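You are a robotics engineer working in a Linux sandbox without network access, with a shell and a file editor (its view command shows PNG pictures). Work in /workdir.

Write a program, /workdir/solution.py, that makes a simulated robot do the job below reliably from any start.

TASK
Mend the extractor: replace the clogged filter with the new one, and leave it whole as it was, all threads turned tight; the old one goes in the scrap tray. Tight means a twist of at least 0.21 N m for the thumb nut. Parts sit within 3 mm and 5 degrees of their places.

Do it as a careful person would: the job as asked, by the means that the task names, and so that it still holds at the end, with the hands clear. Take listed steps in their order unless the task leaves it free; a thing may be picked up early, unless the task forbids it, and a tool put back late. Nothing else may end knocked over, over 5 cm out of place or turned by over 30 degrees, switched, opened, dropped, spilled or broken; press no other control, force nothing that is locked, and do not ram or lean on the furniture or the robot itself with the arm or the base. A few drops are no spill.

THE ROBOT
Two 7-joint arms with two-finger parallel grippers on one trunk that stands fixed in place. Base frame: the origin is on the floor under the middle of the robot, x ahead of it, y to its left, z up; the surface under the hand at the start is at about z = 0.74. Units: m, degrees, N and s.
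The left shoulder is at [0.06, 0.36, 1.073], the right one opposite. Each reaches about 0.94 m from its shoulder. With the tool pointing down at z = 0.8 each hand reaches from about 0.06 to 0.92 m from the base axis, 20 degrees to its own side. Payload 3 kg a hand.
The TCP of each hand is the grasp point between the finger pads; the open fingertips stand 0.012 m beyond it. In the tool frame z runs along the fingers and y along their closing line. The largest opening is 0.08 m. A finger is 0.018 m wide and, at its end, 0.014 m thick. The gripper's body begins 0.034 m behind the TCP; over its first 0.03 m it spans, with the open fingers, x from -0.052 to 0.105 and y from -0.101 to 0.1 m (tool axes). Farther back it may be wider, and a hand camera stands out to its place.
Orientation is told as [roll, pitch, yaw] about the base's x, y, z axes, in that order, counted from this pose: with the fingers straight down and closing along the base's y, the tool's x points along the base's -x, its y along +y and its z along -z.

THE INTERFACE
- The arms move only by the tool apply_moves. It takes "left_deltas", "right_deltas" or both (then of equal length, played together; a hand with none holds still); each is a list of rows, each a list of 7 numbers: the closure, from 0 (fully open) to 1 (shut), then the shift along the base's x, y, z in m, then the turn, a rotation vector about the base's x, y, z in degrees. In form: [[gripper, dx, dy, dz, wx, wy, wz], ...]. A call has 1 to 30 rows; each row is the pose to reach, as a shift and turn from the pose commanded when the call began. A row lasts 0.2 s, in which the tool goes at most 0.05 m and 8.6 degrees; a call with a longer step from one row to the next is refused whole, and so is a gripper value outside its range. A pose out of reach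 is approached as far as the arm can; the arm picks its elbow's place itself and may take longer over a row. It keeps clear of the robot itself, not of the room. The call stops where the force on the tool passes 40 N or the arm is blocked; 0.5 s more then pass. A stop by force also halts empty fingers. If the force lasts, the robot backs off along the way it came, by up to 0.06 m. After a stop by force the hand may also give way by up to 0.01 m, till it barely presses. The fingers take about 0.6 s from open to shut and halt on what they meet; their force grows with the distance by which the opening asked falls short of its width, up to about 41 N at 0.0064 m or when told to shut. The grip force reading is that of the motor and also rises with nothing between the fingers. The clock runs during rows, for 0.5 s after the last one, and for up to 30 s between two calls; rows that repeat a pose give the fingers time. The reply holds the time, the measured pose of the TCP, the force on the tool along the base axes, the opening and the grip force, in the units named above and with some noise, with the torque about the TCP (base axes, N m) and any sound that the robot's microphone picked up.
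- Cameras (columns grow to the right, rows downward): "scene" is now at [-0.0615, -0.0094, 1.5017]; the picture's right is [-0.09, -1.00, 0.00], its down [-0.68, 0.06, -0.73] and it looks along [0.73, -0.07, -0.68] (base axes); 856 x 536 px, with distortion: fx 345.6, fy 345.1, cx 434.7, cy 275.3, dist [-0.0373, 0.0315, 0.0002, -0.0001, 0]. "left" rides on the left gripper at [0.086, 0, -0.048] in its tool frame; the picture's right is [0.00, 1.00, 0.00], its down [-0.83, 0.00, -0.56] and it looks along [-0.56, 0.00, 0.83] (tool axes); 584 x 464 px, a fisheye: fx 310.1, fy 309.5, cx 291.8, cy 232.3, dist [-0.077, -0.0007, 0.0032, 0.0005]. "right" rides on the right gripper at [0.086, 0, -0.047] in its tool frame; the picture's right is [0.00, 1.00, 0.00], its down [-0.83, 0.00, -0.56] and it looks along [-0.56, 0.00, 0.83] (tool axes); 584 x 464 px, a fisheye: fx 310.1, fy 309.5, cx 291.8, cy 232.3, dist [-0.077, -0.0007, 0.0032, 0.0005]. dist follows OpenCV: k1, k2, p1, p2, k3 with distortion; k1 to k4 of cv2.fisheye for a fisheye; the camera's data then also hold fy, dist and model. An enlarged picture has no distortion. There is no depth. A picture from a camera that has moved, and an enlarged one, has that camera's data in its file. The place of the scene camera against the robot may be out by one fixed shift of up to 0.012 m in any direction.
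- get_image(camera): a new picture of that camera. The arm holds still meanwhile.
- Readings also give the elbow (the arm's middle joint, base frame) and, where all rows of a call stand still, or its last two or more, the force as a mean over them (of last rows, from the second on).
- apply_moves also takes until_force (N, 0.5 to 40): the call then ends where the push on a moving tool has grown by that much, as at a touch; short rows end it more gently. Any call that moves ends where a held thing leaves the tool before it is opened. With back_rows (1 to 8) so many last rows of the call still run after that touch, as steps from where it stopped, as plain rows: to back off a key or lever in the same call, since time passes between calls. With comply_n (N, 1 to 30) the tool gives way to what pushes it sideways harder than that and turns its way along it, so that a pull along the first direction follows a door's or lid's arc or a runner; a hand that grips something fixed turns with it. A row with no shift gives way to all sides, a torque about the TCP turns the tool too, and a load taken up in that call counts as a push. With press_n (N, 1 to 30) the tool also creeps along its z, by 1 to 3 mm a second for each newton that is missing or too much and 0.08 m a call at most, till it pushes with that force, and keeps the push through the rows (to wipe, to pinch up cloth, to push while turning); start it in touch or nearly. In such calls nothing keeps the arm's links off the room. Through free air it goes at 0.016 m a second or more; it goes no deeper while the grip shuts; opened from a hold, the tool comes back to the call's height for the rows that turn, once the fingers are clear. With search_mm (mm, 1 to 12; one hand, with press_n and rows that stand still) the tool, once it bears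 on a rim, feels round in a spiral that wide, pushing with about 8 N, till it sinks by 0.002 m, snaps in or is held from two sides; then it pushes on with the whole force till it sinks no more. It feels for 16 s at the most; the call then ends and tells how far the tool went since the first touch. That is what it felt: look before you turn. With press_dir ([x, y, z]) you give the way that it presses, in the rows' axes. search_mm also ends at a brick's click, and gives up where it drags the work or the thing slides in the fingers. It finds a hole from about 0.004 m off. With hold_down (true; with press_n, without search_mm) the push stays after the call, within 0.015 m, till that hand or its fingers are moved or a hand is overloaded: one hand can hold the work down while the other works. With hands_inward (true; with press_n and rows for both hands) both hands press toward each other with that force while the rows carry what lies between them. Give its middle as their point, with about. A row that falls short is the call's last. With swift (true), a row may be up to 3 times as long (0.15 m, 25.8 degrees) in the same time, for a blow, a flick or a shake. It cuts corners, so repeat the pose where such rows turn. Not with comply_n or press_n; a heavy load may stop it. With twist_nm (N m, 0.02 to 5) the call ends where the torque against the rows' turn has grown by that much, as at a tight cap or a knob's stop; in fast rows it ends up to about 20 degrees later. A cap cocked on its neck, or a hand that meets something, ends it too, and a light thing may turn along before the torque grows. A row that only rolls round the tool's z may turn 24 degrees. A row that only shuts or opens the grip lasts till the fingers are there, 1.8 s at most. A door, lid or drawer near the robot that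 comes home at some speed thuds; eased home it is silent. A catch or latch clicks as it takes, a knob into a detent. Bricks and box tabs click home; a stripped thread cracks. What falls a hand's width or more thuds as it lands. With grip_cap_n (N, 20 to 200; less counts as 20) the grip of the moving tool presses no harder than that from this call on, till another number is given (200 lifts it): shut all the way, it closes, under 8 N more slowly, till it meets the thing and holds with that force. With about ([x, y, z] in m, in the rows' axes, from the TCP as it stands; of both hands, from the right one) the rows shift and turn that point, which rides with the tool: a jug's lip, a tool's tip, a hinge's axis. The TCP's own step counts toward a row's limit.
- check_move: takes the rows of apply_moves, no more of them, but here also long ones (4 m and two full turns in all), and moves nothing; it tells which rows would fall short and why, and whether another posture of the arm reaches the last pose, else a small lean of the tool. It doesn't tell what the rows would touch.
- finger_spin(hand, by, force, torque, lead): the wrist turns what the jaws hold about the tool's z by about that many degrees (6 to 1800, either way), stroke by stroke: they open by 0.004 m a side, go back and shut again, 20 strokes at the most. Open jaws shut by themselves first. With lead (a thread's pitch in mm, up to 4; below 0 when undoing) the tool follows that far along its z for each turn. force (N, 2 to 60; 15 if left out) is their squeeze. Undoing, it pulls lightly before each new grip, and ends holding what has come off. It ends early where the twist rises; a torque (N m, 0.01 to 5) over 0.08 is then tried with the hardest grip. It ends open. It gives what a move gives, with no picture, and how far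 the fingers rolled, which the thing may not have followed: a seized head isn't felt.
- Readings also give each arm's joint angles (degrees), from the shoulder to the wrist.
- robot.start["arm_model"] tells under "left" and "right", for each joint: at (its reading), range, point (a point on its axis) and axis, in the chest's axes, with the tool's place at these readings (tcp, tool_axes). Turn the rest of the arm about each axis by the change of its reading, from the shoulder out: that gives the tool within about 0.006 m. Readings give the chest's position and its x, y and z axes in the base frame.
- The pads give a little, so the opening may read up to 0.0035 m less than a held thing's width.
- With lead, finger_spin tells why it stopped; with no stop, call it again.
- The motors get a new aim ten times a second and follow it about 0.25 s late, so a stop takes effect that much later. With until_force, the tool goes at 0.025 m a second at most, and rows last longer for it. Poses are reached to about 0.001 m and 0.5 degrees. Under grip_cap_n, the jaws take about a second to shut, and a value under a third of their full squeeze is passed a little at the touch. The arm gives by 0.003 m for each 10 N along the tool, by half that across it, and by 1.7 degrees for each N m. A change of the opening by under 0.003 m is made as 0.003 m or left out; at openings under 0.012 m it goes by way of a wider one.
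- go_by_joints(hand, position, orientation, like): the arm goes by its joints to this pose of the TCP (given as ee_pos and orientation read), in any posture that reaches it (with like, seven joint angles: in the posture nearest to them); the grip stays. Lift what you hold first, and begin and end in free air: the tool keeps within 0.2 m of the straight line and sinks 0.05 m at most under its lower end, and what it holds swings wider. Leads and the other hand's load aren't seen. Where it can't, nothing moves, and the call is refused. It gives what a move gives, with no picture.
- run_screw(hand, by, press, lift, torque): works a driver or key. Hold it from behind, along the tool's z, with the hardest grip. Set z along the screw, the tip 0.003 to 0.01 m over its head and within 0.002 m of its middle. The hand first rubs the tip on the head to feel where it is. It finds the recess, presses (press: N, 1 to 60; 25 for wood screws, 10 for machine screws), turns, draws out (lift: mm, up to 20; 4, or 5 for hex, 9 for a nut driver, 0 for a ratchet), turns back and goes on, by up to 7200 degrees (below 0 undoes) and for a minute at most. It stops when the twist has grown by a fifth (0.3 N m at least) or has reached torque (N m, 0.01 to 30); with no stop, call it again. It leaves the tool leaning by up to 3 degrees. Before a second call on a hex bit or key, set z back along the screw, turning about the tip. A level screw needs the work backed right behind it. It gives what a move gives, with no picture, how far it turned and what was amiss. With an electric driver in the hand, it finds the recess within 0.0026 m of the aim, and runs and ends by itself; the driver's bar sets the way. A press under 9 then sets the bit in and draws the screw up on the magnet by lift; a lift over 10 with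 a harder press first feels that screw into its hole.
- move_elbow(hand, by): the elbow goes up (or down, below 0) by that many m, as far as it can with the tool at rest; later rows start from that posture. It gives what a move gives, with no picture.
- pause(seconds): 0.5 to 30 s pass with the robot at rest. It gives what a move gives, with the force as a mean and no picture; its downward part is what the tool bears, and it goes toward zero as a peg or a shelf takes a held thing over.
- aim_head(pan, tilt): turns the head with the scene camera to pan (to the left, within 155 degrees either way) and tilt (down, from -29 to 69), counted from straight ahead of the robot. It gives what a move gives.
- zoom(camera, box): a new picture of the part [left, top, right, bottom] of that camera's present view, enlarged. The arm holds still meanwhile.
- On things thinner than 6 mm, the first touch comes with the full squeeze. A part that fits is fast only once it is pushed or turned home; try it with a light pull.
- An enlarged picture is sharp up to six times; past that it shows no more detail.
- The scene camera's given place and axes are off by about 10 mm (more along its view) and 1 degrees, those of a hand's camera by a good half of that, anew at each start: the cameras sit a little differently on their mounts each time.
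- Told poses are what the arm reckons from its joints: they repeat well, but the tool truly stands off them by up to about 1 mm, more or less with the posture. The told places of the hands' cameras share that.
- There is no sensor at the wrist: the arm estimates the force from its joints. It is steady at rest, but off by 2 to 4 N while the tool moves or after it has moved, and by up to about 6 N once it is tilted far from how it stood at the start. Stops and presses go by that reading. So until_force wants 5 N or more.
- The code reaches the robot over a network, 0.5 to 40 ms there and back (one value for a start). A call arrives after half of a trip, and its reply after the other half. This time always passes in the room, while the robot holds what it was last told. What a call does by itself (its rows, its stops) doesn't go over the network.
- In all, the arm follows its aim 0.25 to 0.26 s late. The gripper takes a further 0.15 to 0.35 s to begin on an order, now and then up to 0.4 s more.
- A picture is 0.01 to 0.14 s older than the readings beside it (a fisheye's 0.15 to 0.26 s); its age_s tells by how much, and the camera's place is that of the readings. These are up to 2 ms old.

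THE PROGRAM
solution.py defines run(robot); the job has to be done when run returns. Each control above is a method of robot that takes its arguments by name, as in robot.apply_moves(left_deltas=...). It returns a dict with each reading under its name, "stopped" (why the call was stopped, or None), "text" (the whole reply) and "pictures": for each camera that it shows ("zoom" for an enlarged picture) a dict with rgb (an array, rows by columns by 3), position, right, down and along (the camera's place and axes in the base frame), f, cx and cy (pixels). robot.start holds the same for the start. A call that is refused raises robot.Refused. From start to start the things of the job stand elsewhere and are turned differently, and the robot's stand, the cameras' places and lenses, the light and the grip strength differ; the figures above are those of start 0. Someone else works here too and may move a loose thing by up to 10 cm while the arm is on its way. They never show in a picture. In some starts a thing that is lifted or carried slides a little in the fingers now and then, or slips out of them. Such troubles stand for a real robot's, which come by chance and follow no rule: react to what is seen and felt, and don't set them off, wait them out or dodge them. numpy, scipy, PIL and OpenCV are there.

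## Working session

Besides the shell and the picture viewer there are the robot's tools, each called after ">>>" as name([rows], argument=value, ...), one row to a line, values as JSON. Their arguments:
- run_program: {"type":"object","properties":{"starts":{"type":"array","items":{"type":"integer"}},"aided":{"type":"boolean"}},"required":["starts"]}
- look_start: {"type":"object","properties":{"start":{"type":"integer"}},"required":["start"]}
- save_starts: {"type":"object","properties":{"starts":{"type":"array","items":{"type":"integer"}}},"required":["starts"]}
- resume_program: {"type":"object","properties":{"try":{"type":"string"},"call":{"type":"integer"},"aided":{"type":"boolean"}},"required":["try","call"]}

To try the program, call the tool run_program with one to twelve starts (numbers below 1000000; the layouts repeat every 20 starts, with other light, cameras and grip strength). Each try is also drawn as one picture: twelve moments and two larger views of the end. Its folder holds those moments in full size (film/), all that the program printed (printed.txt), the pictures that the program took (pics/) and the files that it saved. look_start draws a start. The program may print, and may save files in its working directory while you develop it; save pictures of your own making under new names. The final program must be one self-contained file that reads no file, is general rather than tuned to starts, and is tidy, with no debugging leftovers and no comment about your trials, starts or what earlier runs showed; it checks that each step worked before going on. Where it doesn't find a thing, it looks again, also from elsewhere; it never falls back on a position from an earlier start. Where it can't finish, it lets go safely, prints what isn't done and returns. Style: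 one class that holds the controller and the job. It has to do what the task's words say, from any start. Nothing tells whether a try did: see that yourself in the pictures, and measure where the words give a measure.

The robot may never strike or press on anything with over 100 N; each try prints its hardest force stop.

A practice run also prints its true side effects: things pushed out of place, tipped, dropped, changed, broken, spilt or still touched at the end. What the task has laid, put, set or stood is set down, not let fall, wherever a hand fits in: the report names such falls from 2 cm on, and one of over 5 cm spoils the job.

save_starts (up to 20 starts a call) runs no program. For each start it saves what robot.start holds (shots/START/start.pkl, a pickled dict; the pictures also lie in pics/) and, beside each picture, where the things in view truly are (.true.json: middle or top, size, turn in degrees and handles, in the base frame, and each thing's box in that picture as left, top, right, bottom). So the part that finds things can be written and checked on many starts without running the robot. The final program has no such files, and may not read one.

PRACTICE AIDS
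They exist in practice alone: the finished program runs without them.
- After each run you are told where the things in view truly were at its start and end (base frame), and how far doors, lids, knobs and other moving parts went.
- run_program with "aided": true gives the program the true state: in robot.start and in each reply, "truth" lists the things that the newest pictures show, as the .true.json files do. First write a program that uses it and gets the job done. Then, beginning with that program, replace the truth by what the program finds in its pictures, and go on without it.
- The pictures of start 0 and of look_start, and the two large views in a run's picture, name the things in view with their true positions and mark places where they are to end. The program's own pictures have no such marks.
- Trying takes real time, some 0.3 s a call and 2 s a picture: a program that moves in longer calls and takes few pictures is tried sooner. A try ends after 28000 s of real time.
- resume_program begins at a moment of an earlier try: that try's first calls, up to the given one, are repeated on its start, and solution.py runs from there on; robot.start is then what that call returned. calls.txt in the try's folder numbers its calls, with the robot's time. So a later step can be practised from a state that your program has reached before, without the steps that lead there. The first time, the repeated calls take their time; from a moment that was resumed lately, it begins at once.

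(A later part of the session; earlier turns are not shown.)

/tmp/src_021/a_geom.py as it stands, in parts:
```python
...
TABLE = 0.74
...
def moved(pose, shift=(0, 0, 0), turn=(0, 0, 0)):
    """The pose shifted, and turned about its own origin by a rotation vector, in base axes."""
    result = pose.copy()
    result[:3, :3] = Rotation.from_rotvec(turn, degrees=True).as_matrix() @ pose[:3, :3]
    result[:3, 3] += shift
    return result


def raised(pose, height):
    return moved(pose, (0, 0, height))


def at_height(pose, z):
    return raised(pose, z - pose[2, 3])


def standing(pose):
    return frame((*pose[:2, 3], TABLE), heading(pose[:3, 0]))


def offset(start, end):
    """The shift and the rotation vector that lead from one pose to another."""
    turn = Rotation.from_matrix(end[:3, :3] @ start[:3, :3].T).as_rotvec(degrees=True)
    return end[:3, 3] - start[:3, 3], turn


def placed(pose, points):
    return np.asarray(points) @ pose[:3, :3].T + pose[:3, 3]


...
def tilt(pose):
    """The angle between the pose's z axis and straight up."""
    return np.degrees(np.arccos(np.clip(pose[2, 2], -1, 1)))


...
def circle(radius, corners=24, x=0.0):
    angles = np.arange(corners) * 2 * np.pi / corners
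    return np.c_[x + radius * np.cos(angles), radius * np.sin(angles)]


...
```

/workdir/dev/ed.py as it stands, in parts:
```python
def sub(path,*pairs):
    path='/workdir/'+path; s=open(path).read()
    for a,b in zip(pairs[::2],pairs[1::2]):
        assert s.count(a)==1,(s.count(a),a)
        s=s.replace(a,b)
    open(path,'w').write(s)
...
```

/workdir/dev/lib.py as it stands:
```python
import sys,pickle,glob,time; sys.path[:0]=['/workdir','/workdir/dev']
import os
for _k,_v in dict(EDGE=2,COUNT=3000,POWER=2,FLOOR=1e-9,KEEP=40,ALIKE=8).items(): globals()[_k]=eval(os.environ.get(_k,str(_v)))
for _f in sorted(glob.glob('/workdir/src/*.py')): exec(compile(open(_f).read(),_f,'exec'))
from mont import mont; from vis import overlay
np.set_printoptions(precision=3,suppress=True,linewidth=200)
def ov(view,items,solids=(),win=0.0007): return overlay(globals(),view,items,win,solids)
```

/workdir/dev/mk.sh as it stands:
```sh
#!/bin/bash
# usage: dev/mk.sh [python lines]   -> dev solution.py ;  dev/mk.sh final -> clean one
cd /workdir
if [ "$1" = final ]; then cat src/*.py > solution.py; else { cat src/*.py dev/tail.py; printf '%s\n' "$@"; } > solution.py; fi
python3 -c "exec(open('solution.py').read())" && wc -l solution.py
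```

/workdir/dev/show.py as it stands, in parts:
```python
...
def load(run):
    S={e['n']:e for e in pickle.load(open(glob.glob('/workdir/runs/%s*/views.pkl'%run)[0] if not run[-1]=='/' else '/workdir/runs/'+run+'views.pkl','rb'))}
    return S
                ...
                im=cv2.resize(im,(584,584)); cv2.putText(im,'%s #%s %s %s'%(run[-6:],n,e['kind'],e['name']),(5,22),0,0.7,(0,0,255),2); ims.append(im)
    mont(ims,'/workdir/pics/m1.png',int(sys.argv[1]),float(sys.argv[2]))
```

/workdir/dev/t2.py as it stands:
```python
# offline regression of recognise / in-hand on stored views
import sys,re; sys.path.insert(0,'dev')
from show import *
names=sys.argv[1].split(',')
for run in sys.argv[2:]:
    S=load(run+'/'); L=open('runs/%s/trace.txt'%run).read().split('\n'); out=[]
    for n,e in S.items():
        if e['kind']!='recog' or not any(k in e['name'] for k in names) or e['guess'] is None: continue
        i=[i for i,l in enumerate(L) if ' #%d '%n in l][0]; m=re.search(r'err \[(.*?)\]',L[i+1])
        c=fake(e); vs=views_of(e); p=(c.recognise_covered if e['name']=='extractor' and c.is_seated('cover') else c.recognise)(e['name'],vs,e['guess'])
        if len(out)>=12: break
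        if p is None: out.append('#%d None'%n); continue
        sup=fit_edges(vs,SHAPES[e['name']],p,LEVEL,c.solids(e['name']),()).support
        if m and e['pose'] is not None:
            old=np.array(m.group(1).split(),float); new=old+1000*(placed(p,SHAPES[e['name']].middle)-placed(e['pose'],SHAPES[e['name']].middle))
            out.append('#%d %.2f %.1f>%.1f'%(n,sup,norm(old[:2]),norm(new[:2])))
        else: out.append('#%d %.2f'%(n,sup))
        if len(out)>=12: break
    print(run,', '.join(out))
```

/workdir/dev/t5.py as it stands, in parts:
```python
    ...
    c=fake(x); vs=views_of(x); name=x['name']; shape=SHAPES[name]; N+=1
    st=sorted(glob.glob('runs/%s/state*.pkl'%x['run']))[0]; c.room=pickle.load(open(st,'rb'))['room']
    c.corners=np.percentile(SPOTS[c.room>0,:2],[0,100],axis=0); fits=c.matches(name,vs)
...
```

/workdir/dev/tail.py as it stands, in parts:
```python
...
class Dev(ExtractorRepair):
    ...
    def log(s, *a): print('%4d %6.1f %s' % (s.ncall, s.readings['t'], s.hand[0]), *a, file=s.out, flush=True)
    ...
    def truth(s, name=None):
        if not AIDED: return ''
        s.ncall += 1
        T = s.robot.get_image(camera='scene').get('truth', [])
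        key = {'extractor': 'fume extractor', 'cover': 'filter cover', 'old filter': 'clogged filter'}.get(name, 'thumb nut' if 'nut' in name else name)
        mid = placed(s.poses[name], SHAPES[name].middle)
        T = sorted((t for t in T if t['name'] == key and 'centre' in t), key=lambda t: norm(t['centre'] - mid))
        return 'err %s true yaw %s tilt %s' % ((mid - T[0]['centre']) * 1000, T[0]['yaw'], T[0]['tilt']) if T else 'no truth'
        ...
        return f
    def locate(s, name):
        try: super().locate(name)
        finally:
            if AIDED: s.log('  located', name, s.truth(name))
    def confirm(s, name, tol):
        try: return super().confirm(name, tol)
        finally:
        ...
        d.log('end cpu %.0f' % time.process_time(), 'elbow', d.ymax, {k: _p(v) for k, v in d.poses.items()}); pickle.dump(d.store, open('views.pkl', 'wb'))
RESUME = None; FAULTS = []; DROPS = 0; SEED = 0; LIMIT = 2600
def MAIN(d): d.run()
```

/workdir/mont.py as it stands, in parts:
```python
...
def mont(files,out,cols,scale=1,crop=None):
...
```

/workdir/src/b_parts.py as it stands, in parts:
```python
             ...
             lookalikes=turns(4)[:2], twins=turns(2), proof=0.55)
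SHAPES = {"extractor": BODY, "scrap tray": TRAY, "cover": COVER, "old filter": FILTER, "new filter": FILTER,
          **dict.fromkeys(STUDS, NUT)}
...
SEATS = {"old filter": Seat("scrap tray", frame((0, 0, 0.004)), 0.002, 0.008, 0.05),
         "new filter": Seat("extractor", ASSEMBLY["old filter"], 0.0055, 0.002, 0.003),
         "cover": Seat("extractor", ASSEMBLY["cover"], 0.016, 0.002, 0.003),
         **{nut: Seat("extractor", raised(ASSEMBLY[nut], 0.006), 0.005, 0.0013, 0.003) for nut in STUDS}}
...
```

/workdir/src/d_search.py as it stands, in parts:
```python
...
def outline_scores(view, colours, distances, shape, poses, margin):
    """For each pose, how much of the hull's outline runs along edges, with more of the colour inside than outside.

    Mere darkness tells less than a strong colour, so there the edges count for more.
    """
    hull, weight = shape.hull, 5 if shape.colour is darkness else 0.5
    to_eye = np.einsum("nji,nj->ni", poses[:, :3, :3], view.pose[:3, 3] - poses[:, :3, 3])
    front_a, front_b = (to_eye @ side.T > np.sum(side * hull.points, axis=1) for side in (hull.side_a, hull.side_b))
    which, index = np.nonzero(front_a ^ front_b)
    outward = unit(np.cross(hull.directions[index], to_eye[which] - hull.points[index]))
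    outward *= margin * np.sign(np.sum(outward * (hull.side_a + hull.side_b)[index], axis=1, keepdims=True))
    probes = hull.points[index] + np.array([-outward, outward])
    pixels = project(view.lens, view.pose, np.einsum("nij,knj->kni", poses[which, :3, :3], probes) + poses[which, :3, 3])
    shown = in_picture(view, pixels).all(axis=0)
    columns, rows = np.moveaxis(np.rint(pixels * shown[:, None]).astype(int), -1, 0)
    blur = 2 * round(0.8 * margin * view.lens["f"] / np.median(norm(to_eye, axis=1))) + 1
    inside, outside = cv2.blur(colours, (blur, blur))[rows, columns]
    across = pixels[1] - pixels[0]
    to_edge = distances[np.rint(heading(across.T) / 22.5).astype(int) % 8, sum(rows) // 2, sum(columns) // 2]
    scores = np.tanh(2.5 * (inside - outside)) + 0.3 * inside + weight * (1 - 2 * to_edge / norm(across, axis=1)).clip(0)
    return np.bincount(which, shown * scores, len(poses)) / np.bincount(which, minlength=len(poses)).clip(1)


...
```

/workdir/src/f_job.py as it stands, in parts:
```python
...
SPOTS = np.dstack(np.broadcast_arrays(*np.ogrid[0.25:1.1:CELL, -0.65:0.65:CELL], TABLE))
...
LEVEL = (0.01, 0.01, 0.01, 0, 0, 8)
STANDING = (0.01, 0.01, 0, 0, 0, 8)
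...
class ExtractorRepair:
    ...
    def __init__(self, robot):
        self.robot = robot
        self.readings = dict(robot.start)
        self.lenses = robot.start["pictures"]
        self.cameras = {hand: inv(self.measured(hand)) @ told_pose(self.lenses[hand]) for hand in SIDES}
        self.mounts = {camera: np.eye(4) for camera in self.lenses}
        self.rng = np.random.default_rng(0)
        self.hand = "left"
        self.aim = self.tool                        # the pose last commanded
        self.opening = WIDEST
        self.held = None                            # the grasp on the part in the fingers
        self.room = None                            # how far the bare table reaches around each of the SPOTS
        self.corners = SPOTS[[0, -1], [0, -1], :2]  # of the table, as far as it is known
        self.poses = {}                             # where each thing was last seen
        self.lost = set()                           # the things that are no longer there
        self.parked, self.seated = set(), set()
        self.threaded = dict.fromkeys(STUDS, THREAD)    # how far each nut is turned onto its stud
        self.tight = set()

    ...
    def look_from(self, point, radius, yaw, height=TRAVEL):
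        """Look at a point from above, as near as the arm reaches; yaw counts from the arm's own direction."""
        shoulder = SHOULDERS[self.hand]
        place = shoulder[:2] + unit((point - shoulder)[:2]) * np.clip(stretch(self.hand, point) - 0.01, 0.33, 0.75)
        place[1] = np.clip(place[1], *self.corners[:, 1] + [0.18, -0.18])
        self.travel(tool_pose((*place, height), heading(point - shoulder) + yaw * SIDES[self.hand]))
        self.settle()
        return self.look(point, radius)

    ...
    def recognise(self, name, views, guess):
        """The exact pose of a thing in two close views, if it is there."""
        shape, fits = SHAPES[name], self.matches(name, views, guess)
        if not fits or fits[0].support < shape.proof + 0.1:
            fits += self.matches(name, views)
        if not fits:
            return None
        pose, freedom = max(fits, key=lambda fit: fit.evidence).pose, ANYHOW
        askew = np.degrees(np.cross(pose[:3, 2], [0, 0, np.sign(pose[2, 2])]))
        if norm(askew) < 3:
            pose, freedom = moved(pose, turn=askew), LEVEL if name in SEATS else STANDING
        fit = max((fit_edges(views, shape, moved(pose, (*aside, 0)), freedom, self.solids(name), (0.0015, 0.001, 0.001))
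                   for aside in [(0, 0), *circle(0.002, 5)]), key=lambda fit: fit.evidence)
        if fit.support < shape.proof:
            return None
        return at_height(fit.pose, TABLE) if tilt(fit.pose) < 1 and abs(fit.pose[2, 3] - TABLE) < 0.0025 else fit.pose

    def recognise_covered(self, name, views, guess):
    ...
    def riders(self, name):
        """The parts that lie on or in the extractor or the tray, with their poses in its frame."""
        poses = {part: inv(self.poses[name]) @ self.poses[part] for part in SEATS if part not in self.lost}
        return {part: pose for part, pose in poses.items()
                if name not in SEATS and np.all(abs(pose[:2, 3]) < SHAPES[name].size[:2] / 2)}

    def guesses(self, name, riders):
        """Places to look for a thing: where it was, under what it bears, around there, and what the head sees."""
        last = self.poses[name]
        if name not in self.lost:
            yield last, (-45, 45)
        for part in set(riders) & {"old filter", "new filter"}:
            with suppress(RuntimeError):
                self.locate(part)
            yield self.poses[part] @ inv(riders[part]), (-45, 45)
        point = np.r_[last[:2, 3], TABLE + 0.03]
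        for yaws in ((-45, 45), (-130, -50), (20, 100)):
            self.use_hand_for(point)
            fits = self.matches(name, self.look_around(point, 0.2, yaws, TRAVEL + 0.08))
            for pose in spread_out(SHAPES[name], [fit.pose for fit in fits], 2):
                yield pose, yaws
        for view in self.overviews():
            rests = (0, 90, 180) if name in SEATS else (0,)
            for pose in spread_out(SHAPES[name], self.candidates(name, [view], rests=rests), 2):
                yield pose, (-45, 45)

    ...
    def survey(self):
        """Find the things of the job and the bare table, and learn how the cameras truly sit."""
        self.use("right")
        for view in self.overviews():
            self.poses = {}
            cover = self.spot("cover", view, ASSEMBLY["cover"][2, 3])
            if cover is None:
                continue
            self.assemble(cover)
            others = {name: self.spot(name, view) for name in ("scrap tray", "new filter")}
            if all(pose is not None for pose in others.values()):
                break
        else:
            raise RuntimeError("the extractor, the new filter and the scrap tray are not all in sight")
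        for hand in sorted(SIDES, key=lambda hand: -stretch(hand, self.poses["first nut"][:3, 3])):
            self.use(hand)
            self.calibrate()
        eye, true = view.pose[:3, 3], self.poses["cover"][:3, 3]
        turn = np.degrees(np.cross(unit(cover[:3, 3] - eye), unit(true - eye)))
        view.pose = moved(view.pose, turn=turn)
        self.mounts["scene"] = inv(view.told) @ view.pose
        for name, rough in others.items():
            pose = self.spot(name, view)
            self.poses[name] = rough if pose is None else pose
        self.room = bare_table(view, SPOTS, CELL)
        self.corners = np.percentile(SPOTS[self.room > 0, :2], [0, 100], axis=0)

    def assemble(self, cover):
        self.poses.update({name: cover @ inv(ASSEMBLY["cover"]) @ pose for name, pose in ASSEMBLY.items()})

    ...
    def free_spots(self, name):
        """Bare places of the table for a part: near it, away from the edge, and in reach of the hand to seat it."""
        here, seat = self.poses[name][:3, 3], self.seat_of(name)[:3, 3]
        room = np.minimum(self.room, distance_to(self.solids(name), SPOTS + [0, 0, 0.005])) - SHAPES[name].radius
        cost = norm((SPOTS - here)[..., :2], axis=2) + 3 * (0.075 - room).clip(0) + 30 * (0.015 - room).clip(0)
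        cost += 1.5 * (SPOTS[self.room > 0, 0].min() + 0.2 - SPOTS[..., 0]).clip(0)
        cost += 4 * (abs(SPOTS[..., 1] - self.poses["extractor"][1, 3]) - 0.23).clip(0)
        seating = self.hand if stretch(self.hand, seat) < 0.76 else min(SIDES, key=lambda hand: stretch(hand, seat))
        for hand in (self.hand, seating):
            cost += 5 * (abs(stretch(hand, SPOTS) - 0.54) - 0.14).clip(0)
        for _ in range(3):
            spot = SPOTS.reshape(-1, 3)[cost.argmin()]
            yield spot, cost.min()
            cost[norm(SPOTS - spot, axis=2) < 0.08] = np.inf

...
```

```bash
cd /workdir; python3 - <<'E'
import sys; sys.path.insert(0,'dev')
from show import *
ims=[]
for d in sorted(glob.glob('runs/022*')):
    s=pickle.load(open(sorted(glob.glob(d+'/state*.pkl'),key=lambda f:int(f.split('state')[1][:-4]))[0],'rb'))
    bare=s['room']>0; far=np.where(bare,SPOTS[...,0],0).max(0); far=far[far>0]
    im=cv2.cvtColor(cv2.resize((bare[::-1,::-1]*200).astype(np.uint8),None,fx=2,fy=2,interpolation=0),cv2.COLOR_GRAY2BGR)
    for k in ('extractor','new filter','scrap tray'):
        x,y=s['poses'][k][:2,3]; cv2.circle(im,(int((0.65-y)*400),int((1.1-x)*400)),5,(0,0,255),-1)
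    cv2.putText(im,d[-3:],(5,330),0,0.8,(0,255,0),2); ims.append(im)
    print(d[-3:],np.percentile(far,[10,20,30,50]),'max x',max(p[0,3] for p in s['poses'].values()).round(3))
mont(ims,'pics/m1.png',4,0.7)
E
```

```text
302 [0.676 0.862 0.89  0.99 ] max x 0.767
304 [0.8   0.875 0.905 1.03 ] max x 0.745
306 [0.871 0.98  1.004 1.08 ] max x 0.772
307 [0.745 0.78  0.826 0.97 ] max x 0.659
311 [0.695 0.857 0.898 1.065] max x 0.786
312 [0.795 0.82  0.834 0.955] max x 0.621
314 [0.615 0.79  0.81  0.96 ] max x 0.711
315 [0.81  0.83  0.855 0.978] max x 0.631
316 [0.61  0.795 0.86  0.98 ] max x 0.705
317 [0.754 0.79  0.817 0.925] max x 0.605
318 [0.65  0.729 0.83  0.975] max x 0.751
319 [0.935 0.97  1.    1.1  ] max x 0.763
```

View /workdir/pics/m1.png

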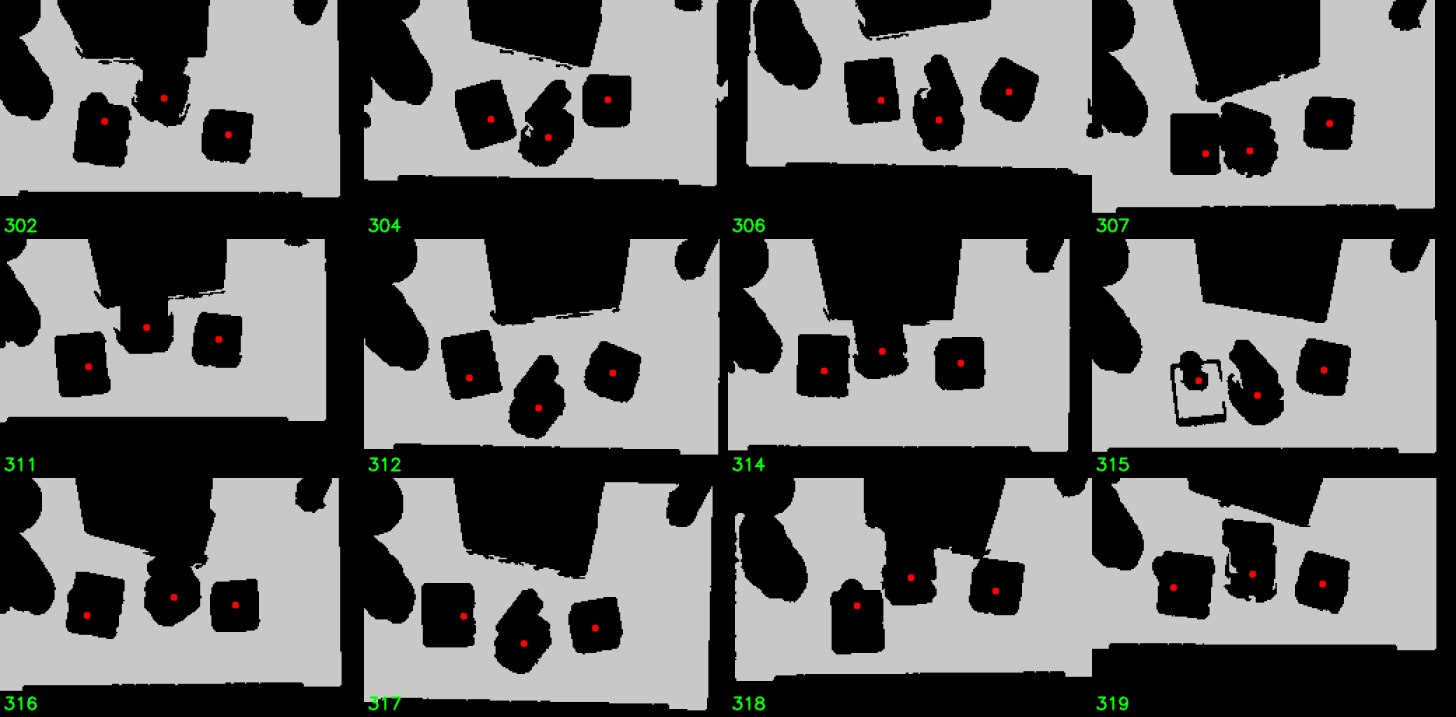

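View /workdir/runs/022_start317/film.png

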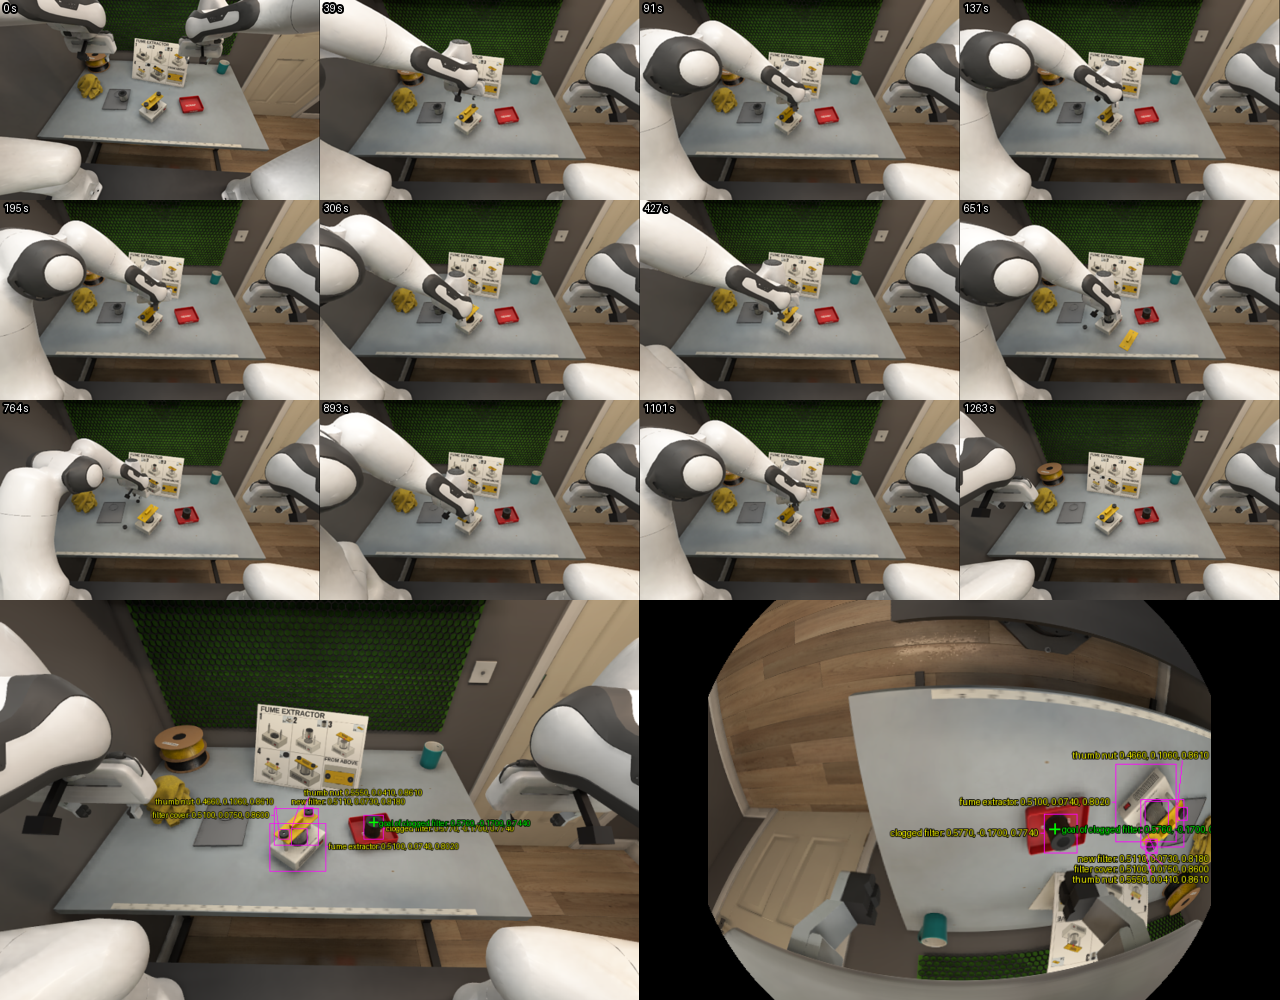

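```bash
cd /workdir; python3 - <<'E'
import sys; sys.path.insert(0,'dev')
from ed import *
sub('src/d_search.py','weight * (1 - 2 * to_edge / norm(across, axis=1)).clip(0)','weight * (1 - to_edge / norm(across / 2, axis=1)).clip(0)')
sub('src/f_job.py',
'''        if norm(askew) < 3:
            pose, freedom = moved(pose, turn=askew), LEVEL if name in SEATS else STANDING
''','''        if norm(askew) < 3:
            pose, freedom = moved(pose, turn=askew), LEVEL
        if tilt(pose) < 1 and pose[2, 3] < TABLE + 0.0025:
            pose, freedom = standing(pose), STANDING
''',
'''        if fit.support < shape.proof:
            return None
        return at_height(fit.pose, TABLE) if tilt(fit.pose) < 1 and abs(fit.pose[2, 3] - TABLE) < 0.0025 else fit.pose
''','''        sunk = TABLE - placed(fit.pose, shape.points)[:, 2].min()
        return raised(fit.pose, max(sunk, 0)) if fit.support > shape.proof else None
''',
'''        place[1] = np.clip(place[1], *self.corners[:, 1] + [0.18, -0.18])
''','''        place = np.clip(place, self.corners[0] + [0, 0.18], self.corners[1] - [0.07, 0.18])
''',
'''        self.corners = np.percentile(SPOTS[self.room > 0, :2], [0, 100], axis=0)
''','''        self.corners = np.percentile(SPOTS[self.room > 0, :2], [0, 100], axis=0)
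        far_ends = np.max(SPOTS[..., 0] * (self.room > 0), axis=0)
        self.corners[1, 0] = max(np.percentile(far_ends[far_ends > 0], 30), *(pose[0, 3] + 0.1 for pose in self.poses.values()))
''',
'''# of the table, as far as it is known''','''# of the open part of the table, before walls and clutter''',
'''        cost += 1.5 * (SPOTS[self.room > 0, 0].min() + 0.2 - SPOTS[..., 0]).clip(0)
''','''        cost += 1.5 * abs(SPOTS[..., 0] - SPOTS[..., 0].clip(*self.corners[:, 0] + [0.2, -0.2]))
''',
'''        for part in set(riders) & {"old filter", "new filter"}:
            with suppress(RuntimeError):
                self.locate(part)
            yield self.poses[part] @ inv(riders[part]), (-45, 45)
''','''        for part in [part for part in ("cover", "new filter", "old filter") if part in riders][:1]:
            with suppress(RuntimeError):
                self.locate(part)
            shift, turn = offset(last @ riders[part], self.poses[part])
            yield moved(last, shift, turn * (part == "cover")), (-45, 45)
''')
sub('dev/tail.py','''    def locate(s, name):
''','''    def locate(s, name):
        if name not in SEATS and s.dice.random() < SHIFTS:
            a = s.dice.uniform(0, 6.28); d = s.dice.uniform(0.03, 0.1) * np.array([np.cos(a), np.sin(a), 0]); r = s.riders(name)
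            s.poses[name] = moved(s.poses[name], d, (0, 0, s.dice.uniform(-20, 20))); s.poses.update({k: s.poses[name] @ v for k, v in r.items()})
            s.log('FAULT shift', name, d * 1000, list(r))
''','DROPS = 0;','DROPS = 0; SHIFTS = 0;')
E
python3 dev/t2.py nut,filter,cover 020_start200 020_start211 021_start208 | cut -c1-300; grep -n "standing(pose), STANDING" -B8 src/f_job.py | head -20; grep -h "recog new filter" runs/02[02]*/trace.txt | awk '{print $10}' | sort -n | head -30 | tr '\n' ' '
```

```text
020_start200 #9 0.97 0.5>0.5, #12 0.97 0.8>0.8, #16 0.96 0.9>1.0, #18 0.97 1.2>1.2, #21 0.97 0.1>0.1, #25 0.97 0.8>0.9, #27 0.88 0.7>0.7, #31 0.83 0.9>0.9, #33 0.90 0.9>1.0, #37 0.87 0.7>0.5, #43 0.78 1.6>1.3, #44 0.88 0.9>0.9
020_start211 #9 0.96 0.4>0.5, #12 0.97 0.6>0.6, #16 0.97 0.5>0.6, #18 0.95 0.8>0.8, #21 0.97 0.3>0.3, #25 0.97 0.2>0.2, #27 0.91 0.5>0.5, #31 0.92 0.9>0.7, #33 0.88 0.6>0.5, #37 0.86 0.3>0.2, #43 0.81 0.6>0.7, #45 0.81 0.6>0.6
021_start208 #8 0.92 1.3>1.3, #9 0.95 0.5>0.5, #11 0.88 0.9>0.4, #12 0.97 0.7>0.7, #16 0.97 1.1>1.1, #17 0.92 0.9>1.0, #18 0.94 0.7>0.7, #20 0.89 1.2>1.2, #21 0.95 0.9>0.9, #25 0.79 1.0>1.0, #29 0.93 3.3>1.3, #30 0.92 1.1>1.1
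300-            fits += self.matches(name, views)
301-        if not fits:
302-            return None
303-        pose, freedom = max(fits, key=lambda fit: fit.evidence).pose, ANYHOW
304-        askew = np.degrees(np.cross(pose[:3, 2], [0, 0, np.sign(pose[2, 2])]))
305-        if norm(askew) < 3:
306-            pose, freedom = moved(pose, turn=askew), LEVEL
307-        if tilt(pose) < 1 and pose[2, 3] < TABLE + 0.0025:
308:            pose, freedom = standing(pose), STANDING
['0.54/80']] []] 743.5 743.5 743.6 743.7 743.7 743.8 743.8 743.9 744.0 744.0 744.2 744.2 744.2 744.3 744.4 744.4 744.5 744.6 744.9 744.9 786.8 787.0 787.0 787.0 787.1 787.1 787.1 787.2 
```

```bash
cd /workdir; dev/mk.sh "LIMIT=3400; DROPS=0.35; SHIFTS=0.15; SEED=5"
```

```text
1443 solution.py
```

>>> run_program(starts=[400,401,403,405,407,408,409,410,413,415,417,419], aided=true)

```text
start 400: the program ran to its end; ended at 761 s after 577 calls; force stops 0; side effects: fx nut0 on the floor; picture: runs/023_start400/film.png
truly, at the start (base frame, m): fume extractor middle [0.768, 0.025, 0.802], turned -118.0 degrees; new filter middle [0.684, 0.224, 0.775], turned 39.0 degrees; filter cover middle [0.768, 0.025, 0.86], turned -118.0 degrees; thumb nut middle [0.794, 0.073, 0.861], turned -118.0 degrees; thumb nut middle [0.742, -0.024, 0.861], turned -118.0 degrees; clogged filter middle [0.768, 0.025, 0.818], turned -118.0 degrees; scrap tray inside top [0.671, -0.216, 0.744], turned -77.0 degrees; scrap tray middle [0.671, -0.216, 0.755], turned -77.0 degrees; spares tray middle [0.708, 0.232, 0.744], turned -82.0 degrees
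truly, at the end (base frame, m): fume extractor middle [0.768, 0.026, 0.802], turned -116.0 degrees; new filter middle [0.684, 0.224, 0.775], turned 39.0 degrees; filter cover middle [0.658, 0.042, 0.751], turned -112.0 degrees; thumb nut middle [-0.739, -1.533, 0.007], turned 152.0 degrees; thumb nut middle [0.64, -0.076, 0.747], turned -15.0 degrees; clogged filter middle [0.768, 0.025, 0.818], turned -115.0 degrees; scrap tray inside top [0.671, -0.216, 0.744], turned -77.0 degrees
Trying again: the first nut slipped out of the fingers.
Trying again: the cover slipped out of the fingers.
Trying again: the hand cannot get at the part.
Trying again: the hand cannot get at the part.
Trying again: the hand cannot get at the part.
Trying again: the hand cannot get at the part.
Setback: the hand cannot get at the part.
Trying again: the hand cannot get at the part.
Trying again: the hand cannot get at the part.
Trying again: the hand cannot get at the part.
Trying again: the hand cannot get at the part.
Trying again: the hand cannot get at the part.
Setback: the hand cannot get at the part.
Trying again: the hand cannot get at the part.
Trying again: the hand cannot get at the part.
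Trying again: the hand cannot get at the part.
Trying again: the hand cannot get at the part.
Trying again: the hand cannot get at the part.
Setback: the hand cannot get at the part.
Not done: the old filter is not in its place; the new filter is not in its place; the cover is not in its place; the first nut is not in its place; the second nut is not in its place; the first nut is not tightened; the second nut is not tightened.

start 401: the program ran to its end; ended at 1241 s after 865 calls; force stops 0; side effects: fx nut0 on the floor; picture: runs/023_start401/film.png
truly, at the start (base frame, m): fume extractor middle [0.754, 0.101, 0.802], turned -130.0 degrees; new filter middle [0.739, 0.312, 0.775], turned 130.0 degrees; filter cover middle [0.754, 0.101, 0.86], turned -130.0 degrees; thumb nut middle [0.789, 0.143, 0.861], turned -130.0 degrees; thumb nut middle [0.719, 0.059, 0.861], turned -130.0 degrees; clogged filter middle [0.754, 0.101, 0.818], turned -130.0 degrees; scrap tray inside top [0.659, -0.114, 0.744], turned -91.0 degrees; scrap tray middle [0.659, -0.114, 0.755], turned -91.0 degrees; spares tray middle [0.745, 0.364, 0.744], turned -64.0 degrees
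truly, at the end (base frame, m): fume extractor middle [0.756, 0.104, 0.802], turned -129.0 degrees; new filter middle [0.739, 0.312, 0.775], turned 130.0 degrees; filter cover middle [0.59, 0.2, 0.751], turned -120.0 degrees; thumb nut middle [-0.514, 0.469, 0.014], turned 58.0 degrees; thumb nut middle [0.56, 0.097, 0.747], turned 15.0 degrees; clogged filter middle [0.659, -0.115, 0.774], turned -138.0 degrees; scrap tray inside top [0.659, -0.114, 0.744], turned -91.0 degrees
Trying again: the first nut slipped out of the fingers.
Trying again: stopped in row 3 (left hand): the force on the tool changed by as much as was asked.
Trying again: the first nut has moved.
Trying again: the first nut has moved.
Trying again: the first nut has moved.
Trying again: the second nut slipped out of the fingers.
Trying again: the first nut has moved.
Trying again: stopped in row 4 (left hand): the force on the tool changed by as much as was asked.
Trying again: the first nut has moved.
Trying again: the hand cannot get at the part.
Trying again: the first nut has moved.
Setback: the first nut has moved.
Trying again: the first nut has moved.
Trying again: the first nut has moved.
Trying again: the first nut has moved.
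Trying again: the first nut has moved.
Trying again: the first nut has moved.
Setback: the first nut has moved.
Trying again: the first nut has moved.
Trying again: the hand cannot get at the part.
Trying again: the hand cannot get at the part.
Trying again: stopped in row 4 (left hand): the force on the tool changed by as much as was asked.
Trying again: stopped in row 5 (left hand): the force on the tool changed by as much as was asked.
Setback: the first nut has moved.
Not done: the new filter is not in its place; the cover is not in its place; the first nut is not in its place; the second nut is not in its place; the first nut is not tightened; the second nut is not tightened.

start 403: the program ran to its end; ended at 1458 s after 1107 calls; force stops 0; side effects: none; picture: runs/023_start403/film.png
truly, at the start (base frame, m): fume extractor middle [0.639, 0.093, 0.802], turned -95.0 degrees; new filter middle [0.619, 0.332, 0.775], turned 31.0 degrees; filter cover middle [0.639, 0.093, 0.86], turned -95.0 degrees; thumb nut middle [0.643, 0.148, 0.861], turned -95.0 degrees; thumb nut middle [0.635, 0.038, 0.861], turned -95.0 degrees; clogged filter middle [0.639, 0.093, 0.818], turned -95.0 degrees; scrap tray inside top [0.636, -0.173, 0.744], turned -84.0 degrees; scrap tray middle [0.636, -0.173, 0.755], turned -84.0 degrees; spares tray middle [0.641, 0.312, 0.744], turned -82.0 degrees
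truly, at the end (base frame, m): fume extractor middle [0.637, 0.091, 0.802], turned -93.0 degrees; new filter middle [0.638, 0.091, 0.818], turned 39.0 degrees; filter cover middle [0.638, 0.091, 0.86], turned -93.0 degrees; thumb nut middle [0.64, 0.146, 0.861], turned -50.0 degrees; thumb nut middle [0.635, 0.036, 0.861], turned -36.0 degrees; clogged filter middle [0.637, -0.173, 0.774], turned -99.0 degrees; scrap tray inside top [0.637, -0.173, 0.744], turned -84.0 degrees
Trying again: the second nut slipped out of the fingers.
Trying again: the new filter slipped out of the fingers.
Trying again: the new filter has moved.
Trying again: the first nut slipped out of the fingers.
The second nut is tight at 0.41 N m.
The first nut is tight at 0.47 N m.
The filter is replaced.

start 405: the program ran to its end; ended at 1536 s after 1142 calls; force stops 0; side effects: none; picture: runs/023_start405/film.png
truly, at the start (base frame, m): fume extractor middle [0.666, 0.002, 0.802], turned -114.0 degrees; new filter middle [0.665, 0.204, 0.775], turned 157.0 degrees; filter cover middle [0.666, 0.002, 0.86], turned -114.0 degrees; thumb nut middle [0.689, 0.052, 0.861], turned -114.0 degrees; thumb nut middle [0.643, -0.048, 0.861], turned -114.0 degrees; clogged filter middle [0.666, 0.002, 0.818], turned -114.0 degrees; scrap tray inside top [0.728, -0.211, 0.744], turned -90.0 degrees; spares tray middle [0.696, 0.249, 0.744], turned -80.0 degrees; scrap tray middle [0.728, -0.211, 0.755], turned -90.0 degrees
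truly, at the end (base frame, m): fume extractor middle [0.666, 0.003, 0.802], turned -116.0 degrees; new filter middle [0.667, 0.003, 0.818], turned 144.0 degrees; filter cover middle [0.667, 0.003, 0.86], turned -116.0 degrees; thumb nut middle [0.69, 0.052, 0.861], turned -3.0 degrees; thumb nut middle [0.642, -0.047, 0.861], turned -59.0 degrees; clogged filter middle [0.727, -0.211, 0.774], turned -118.0 degrees; scrap tray inside top [0.728, -0.211, 0.744], turned -90.0 degrees
Trying again: the second nut slipped out of the fingers.
Trying again: the cover slipped out of the fingers.
Trying again: the second nut slipped out of the fingers.
The second nut is tight at 0.38 N m.
The first nut is tight at 0.41 N m.
The filter is replaced.

start 407: the program ran to its end; ended at 1296 s after 973 calls; force stops 0; side effects: none; picture: runs/023_start407/film.png
truly, at the start (base frame, m): fume extractor middle [0.562, 0.086, 0.802], turned -111.0 degrees; new filter middle [0.554, 0.249, 0.775], turned -34.0 degrees; filter cover middle [0.562, 0.086, 0.86], turned -111.0 degrees; thumb nut middle [0.582, 0.138, 0.861], turned -111.0 degrees; thumb nut middle [0.543, 0.035, 0.861], turned -111.0 degrees; clogged filter middle [0.562, 0.086, 0.818], turned -111.0 degrees; scrap tray inside top [0.648, -0.195, 0.744], turned -96.0 degrees; scrap tray middle [0.648, -0.195, 0.755], turned -96.0 degrees; spares tray middle [0.59, 0.285, 0.744], turned -90.0 degrees; fume extractor leaflet middle [0.902, 0.073, 0.873], turned -73.0 degrees
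truly, at the end (base frame, m): fume extractor middle [0.562, 0.082, 0.802], turned -108.0 degrees; new filter middle [0.563, 0.082, 0.818], turned -33.0 degrees; filter cover middle [0.562, 0.082, 0.86], turned -108.0 degrees; thumb nut middle [0.579, 0.134, 0.861], turned -84.0 degrees; thumb nut middle [0.545, 0.029, 0.861], turned -87.0 degrees; clogged filter middle [0.649, -0.195, 0.774], turned -110.0 degrees; scrap tray inside top [0.649, -0.195, 0.744], turned -96.0 degrees
Trying again: the first nut slipped out of the fingers.
The second nut is tight at 0.46 N m.
The first nut is tight at 0.41 N m.
The filter is replaced.

start 408: the program ran to its end; ended at 722 s after 555 calls; force stops 0; side effects: none; picture: runs/023_start408/film.png
truly, at the start (base frame, m): fume extractor middle [0.652, 0.023, 0.802], turned -85.0 degrees; new filter middle [0.603, 0.168, 0.775], turned -83.0 degrees; filter cover middle [0.652, 0.023, 0.86], turned -85.0 degrees; thumb nut middle [0.647, 0.077, 0.861], turned -85.0 degrees; thumb nut middle [0.657, -0.032, 0.861], turned -85.0 degrees; clogged filter middle [0.652, 0.023, 0.818], turned -85.0 degrees; scrap tray inside top [0.576, -0.278, 0.744], turned -111.0 degrees; spares tray middle [0.603, 0.218, 0.744], turned -78.0 degrees; scrap tray middle [0.576, -0.278, 0.755], turned -111.0 degrees; yellow t-shirt middle [0.699, 0.467, 0.772], its own corners (two of the hem, then the upper outer ends) [[0.694, 0.546, 0.741], [0.703, 0.474, 0.741], [0.601, 0.418, 0.741], [0.776, 0.522, 0.741]], the middle of its top edge [0.677, 0.383, 0.745], 20% lying open
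truly, at the end (base frame, m): fume extractor middle [0.646, 0.017, 0.802], turned -78.0 degrees; new filter middle [0.603, 0.168, 0.775], turned -83.0 degrees; filter cover middle [0.473, 0.008, 0.753], turned -80.0 degrees; thumb nut middle [0.326, 0.027, 0.747], turned 139.0 degrees; thumb nut middle [0.49, -0.089, 0.747], turned 14.0 degrees; clogged filter middle [0.646, 0.017, 0.818], turned -77.0 degrees; scrap tray inside top [0.576, -0.278, 0.744], turned -111.0 degrees
Trying again: the cover slipped out of the fingers.
Trying again: the hand cannot get at the part.
Trying again: the hand cannot get at the part.
Trying again: the hand cannot get at the part.
Trying again: the hand cannot get at the part.
Setback: the hand cannot get at the part.
Trying again: the hand cannot get at the part.
Trying again: the hand cannot get at the part.
Trying again: the hand cannot get at the part.
Trying again: the hand cannot get at the part.
Trying again: the hand cannot get at the part.
Setback: the hand cannot get at the part.
Trying again: the hand cannot get at the part.
Trying again: the hand cannot get at the part.
Trying again: the hand cannot get at the part.
Trying again: the hand cannot get at the part.
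Trying again: the hand cannot get at the part.
Setback: the hand cannot get at the part.
Not done: the old filter is not in its place; the new filter is not in its place; the cover is not in its place; the first nut is not in its place; the second nut is not in its place; the first nut is not tightened; the second nut is not tightened.

start 409: the program ran to its end; ended at 1388 s after 1051 calls; force stops 0; side effects: none; picture: runs/023_start409/film.png
truly, at the start (base frame, m): fume extractor middle [0.588, -0.118, 0.802], turned -93.0 degrees; new filter middle [0.659, 0.174, 0.775], turned -60.0 degrees; filter cover middle [0.588, -0.118, 0.86], turned -93.0 degrees; thumb nut middle [0.591, -0.063, 0.861], turned -93.0 degrees; thumb nut middle [0.586, -0.173, 0.861], turned -93.0 degrees; clogged filter middle [0.588, -0.118, 0.818], turned -93.0 degrees; scrap tray inside top [0.701, -0.315, 0.744], turned -69.0 degrees; spares tray middle [0.681, 0.13, 0.744], turned -66.0 degrees
truly, at the end (base frame, m): fume extractor middle [0.589, -0.117, 0.802], turned -90.0 degrees; new filter middle [0.59, -0.117, 0.818], turned -63.0 degrees; filter cover middle [0.59, -0.116, 0.86], turned -90.0 degrees; thumb nut middle [0.59, -0.062, 0.861], turned -34.0 degrees; thumb nut middle [0.589, -0.172, 0.861], turned 16.0 degrees; clogged filter middle [0.7, -0.315, 0.774], turned -85.0 degrees; scrap tray inside top [0.701, -0.314, 0.744], turned -69.0 degrees
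Trying again: the first nut slipped out of the fingers.
Trying again: the cover slipped out of the fingers.
Trying again: the first nut slipped out of the fingers.
The second nut is tight at 0.54 N m.
The first nut is tight at 0.31 N m.
The filter is replaced.

start 410: the program ran to its end; ended at 2351 s after 1904 calls; force stops 0; side effects: none; picture: runs/023_start410/film.png
truly, at the start (base frame, m): fume extractor middle [0.509, 0.089, 0.802], turned -59.0 degrees; new filter middle [0.563, 0.28, 0.775], turned -79.0 degrees; filter cover middle [0.509, 0.089, 0.86], turned -59.0 degrees; thumb nut middle [0.481, 0.136, 0.861], turned -59.0 degrees; thumb nut middle [0.537, 0.042, 0.861], turned -59.0 degrees; clogged filter middle [0.509, 0.089, 0.818], turned -59.0 degrees; scrap tray inside top [0.632, -0.187, 0.744], turned -95.0 degrees; scrap tray middle [0.632, -0.187, 0.755], turned -95.0 degrees; spares tray middle [0.619, 0.305, 0.744], turned -96.0 degrees
truly, at the end (base frame, m): fume extractor middle [0.507, 0.086, 0.802], turned -60.0 degrees; new filter middle [0.507, 0.087, 0.818], turned -80.0 degrees; filter cover middle [0.507, 0.086, 0.86], turned -60.0 degrees; thumb nut middle [0.535, 0.038, 0.861], turned -160.0 degrees; thumb nut middle [0.48, 0.133, 0.861], turned -7.0 degrees; clogged filter middle [0.632, -0.186, 0.774], turned -83.0 degrees; scrap tray inside top [0.632, -0.187, 0.744], turned -95.0 degrees
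Trying again: the second nut slipped out of the fingers.
Trying again: the cover slipped out of the fingers.
Trying again: the old filter slipped out of the fingers.
Trying again: the cover slipped out of the fingers.
Trying again: the first nut does not stay as it is put.
Trying again: the first nut has moved.
Trying again: the second nut slipped out of the fingers.
The second nut is tight at 0.39 N m.
The first nut is tight at 0.46 N m.
The filter is replaced.

start 413: the program ran to its end; ended at 1374 s after 1018 calls; force stops 0; side effects: none; picture: runs/023_start413/film.png
truly, at the start (base frame, m): fume extractor middle [0.451, 0.011, 0.802], turned -28.0 degrees; new filter middle [0.515, 0.312, 0.775], turned -91.0 degrees; filter cover middle [0.451, 0.011, 0.86], turned -28.0 degrees; thumb nut middle [0.403, 0.037, 0.861], turned -28.0 degrees; thumb nut middle [0.5, -0.014, 0.861], turned -28.0 degrees; clogged filter middle [0.451, 0.011, 0.818], turned -28.0 degrees; scrap tray inside top [0.596, -0.181, 0.744], turned -117.0 degrees; scrap tray middle [0.596, -0.181, 0.755], turned -117.0 degrees; spares tray middle [0.55, 0.27, 0.744], turned -119.0 degrees
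truly, at the end (base frame, m): fume extractor middle [0.448, 0.01, 0.802], turned -32.0 degrees; new filter middle [0.447, 0.01, 0.818], turned -83.0 degrees; filter cover middle [0.448, 0.011, 0.86], turned -32.0 degrees; thumb nut middle [0.401, 0.039, 0.861], turned 107.0 degrees; thumb nut middle [0.494, -0.019, 0.861], turned 22.0 degrees; clogged filter middle [0.597, -0.18, 0.774], turned -39.0 degrees; scrap tray inside top [0.597, -0.181, 0.744], turned -117.0 degrees
Trying again: the first nut slipped out of the fingers.
Trying again: the new filter slipped out of the fingers.
Trying again: the second nut slipped out of the fingers.
The second nut is tight at 0.43 N m.
The first nut is tight at 0.46 N m.
The filter is replaced.

start 415: the program ran to its end; ended at 1096 s after 860 calls; force stops 0; side effects: none; picture: runs/023_start415/film.png
truly, at the start (base frame, m): fume extractor middle [0.542, 0.058, 0.802], turned -138.0 degrees; new filter middle [0.599, 0.264, 0.775], turned -83.0 degrees; filter cover middle [0.542, 0.058, 0.86], turned -138.0 degrees; thumb nut middle [0.583, 0.095, 0.861], turned -138.0 degrees; thumb nut middle [0.501, 0.022, 0.861], turned -138.0 degrees; clogged filter middle [0.542, 0.058, 0.818], turned -138.0 degrees; scrap tray inside top [0.635, -0.176, 0.744], turned -102.0 degrees; spares tray middle [0.554, 0.259, 0.744], turned -83.0 degrees; scrap tray middle [0.635, -0.176, 0.755], turned -102.0 degrees; yellow t-shirt middle [0.749, 0.567, 0.772], its own corners (two of the hem, then the upper outer ends) [[0.744, 0.646, 0.741], [0.753, 0.574, 0.741], [0.651, 0.518, 0.741], [0.826, 0.622, 0.741]], the middle of its top edge [0.727, 0.483, 0.745], 20% lying open
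truly, at the end (base frame, m): 
Trying again: the first nut slipped out of the fingers.
Trying again: the second nut slipped out of the fingers.
Trying again: the hand cannot get at the part.
Trying again: the hand cannot get at the part.
Trying again: the hand cannot get at the part.
Trying again: the hand cannot get at the part.
Trying again: the second nut slipped out of the fingers.
Trying again: the hand cannot get at the part.
Trying again: the hand cannot get at the part.
Trying again: the hand cannot get at the part.
Trying again: the hand cannot get at the part.
Setback: the hand cannot get at the part.
Trying again: the hand cannot get at the part.
Trying again: the hand cannot get at the part.
Trying again: the hand cannot get at the part.
Trying again: the hand cannot get at the part.
Trying again: the hand cannot get at the part.
Setback: the hand cannot get at the part.
Trying again: the hand cannot get at the part.
Trying again: the hand cannot get at the part.
Trying again: the hand cannot get at the part.
Trying again: the hand cannot get at the part.
Trying again: the hand cannot get at the part.
Setback: the hand cannot get at the part.
Not done: the new filter is not in its place; the cover is not in its place; the first nut is not in its place; the second nut is not in its place; the first nut is not tightened; the second nut is not tightened.

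start 417: the program ran to its end; ended at 1431 s after 1113 calls; force stops 0; side effects: none; picture: runs/023_start417/film.png
truly, at the start (base frame, m): fume extractor middle [0.51, 0.078, 0.802], turned -36.0 degrees; new filter middle [0.602, 0.291, 0.775], turned -65.0 degrees; filter cover middle [0.51, 0.078, 0.86], turned -36.0 degrees; thumb nut middle [0.465, 0.11, 0.861], turned -36.0 degrees; thumb nut middle [0.554, 0.045, 0.861], turned -36.0 degrees; clogged filter middle [0.51, 0.078, 0.818], turned -36.0 degrees; scrap tray inside top [0.576, -0.171, 0.744], turned -78.0 degrees; scrap tray middle [0.576, -0.171, 0.755], turned -78.0 degrees; spares tray middle [0.603, 0.34, 0.744], turned -88.0 degrees; fume extractor leaflet middle [0.887, 0.057, 0.873], turned -102.0 degrees
truly, at the end (base frame, m): fume extractor middle [0.508, 0.077, 0.802], turned -35.0 degrees; new filter middle [0.508, 0.077, 0.818], turned -66.0 degrees; filter cover middle [0.508, 0.077, 0.86], turned -35.0 degrees; thumb nut middle [0.463, 0.109, 0.861], turned 31.0 degrees; thumb nut middle [0.553, 0.045, 0.861], turned 146.0 degrees; clogged filter middle [0.576, -0.171, 0.774], turned -33.0 degrees; scrap tray inside top [0.576, -0.171, 0.744], turned -78.0 degrees
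Trying again: the first nut slipped out of the fingers.
Trying again: the second nut slipped out of the fingers.
Trying again: the cover slipped out of the fingers.
Trying again: the first nut slipped out of the fingers.
The second nut is tight at 0.38 N m.
The first nut is tight at 0.42 N m.
The filter is replaced.

start 419: the program ran to its end; ended at 1399 s after 1046 calls; force stops 0; side effects: none; picture: runs/023_start419/film.png
truly, at the start (base frame, m): fume extractor middle [0.757, 0.076, 0.802], turned -96.0 degrees; new filter middle [0.713, 0.356, 0.775], turned -157.0 degrees; filter cover middle [0.757, 0.076, 0.86], turned -96.0 degrees; thumb nut middle [0.763, 0.13, 0.861], turned -96.0 degrees; thumb nut middle [0.751, 0.021, 0.861], turned -96.0 degrees; clogged filter middle [0.757, 0.076, 0.818], turned -96.0 degrees; scrap tray inside top [0.726, -0.169, 0.744], turned -105.0 degrees; scrap tray middle [0.726, -0.169, 0.755], turned -105.0 degrees; spares tray middle [0.72, 0.309, 0.744], turned -97.0 degrees
truly, at the end (base frame, m): fume extractor middle [0.757, 0.075, 0.802], turned -96.0 degrees; new filter middle [0.757, 0.075, 0.818], turned -165.0 degrees; filter cover middle [0.758, 0.076, 0.86], turned -96.0 degrees; thumb nut middle [0.763, 0.13, 0.861], turned -41.0 degrees; thumb nut middle [0.752, 0.02, 0.861], turned 40.0 degrees; clogged filter middle [0.726, -0.169, 0.774], turned -97.0 degrees; scrap tray inside top [0.726, -0.169, 0.744], turned -105.0 degrees
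Trying again: the second nut slipped out of the fingers.
The second nut is tight at 0.49 N m.
The first nut is tight at 0.39 N m.
The filter is replaced.
```

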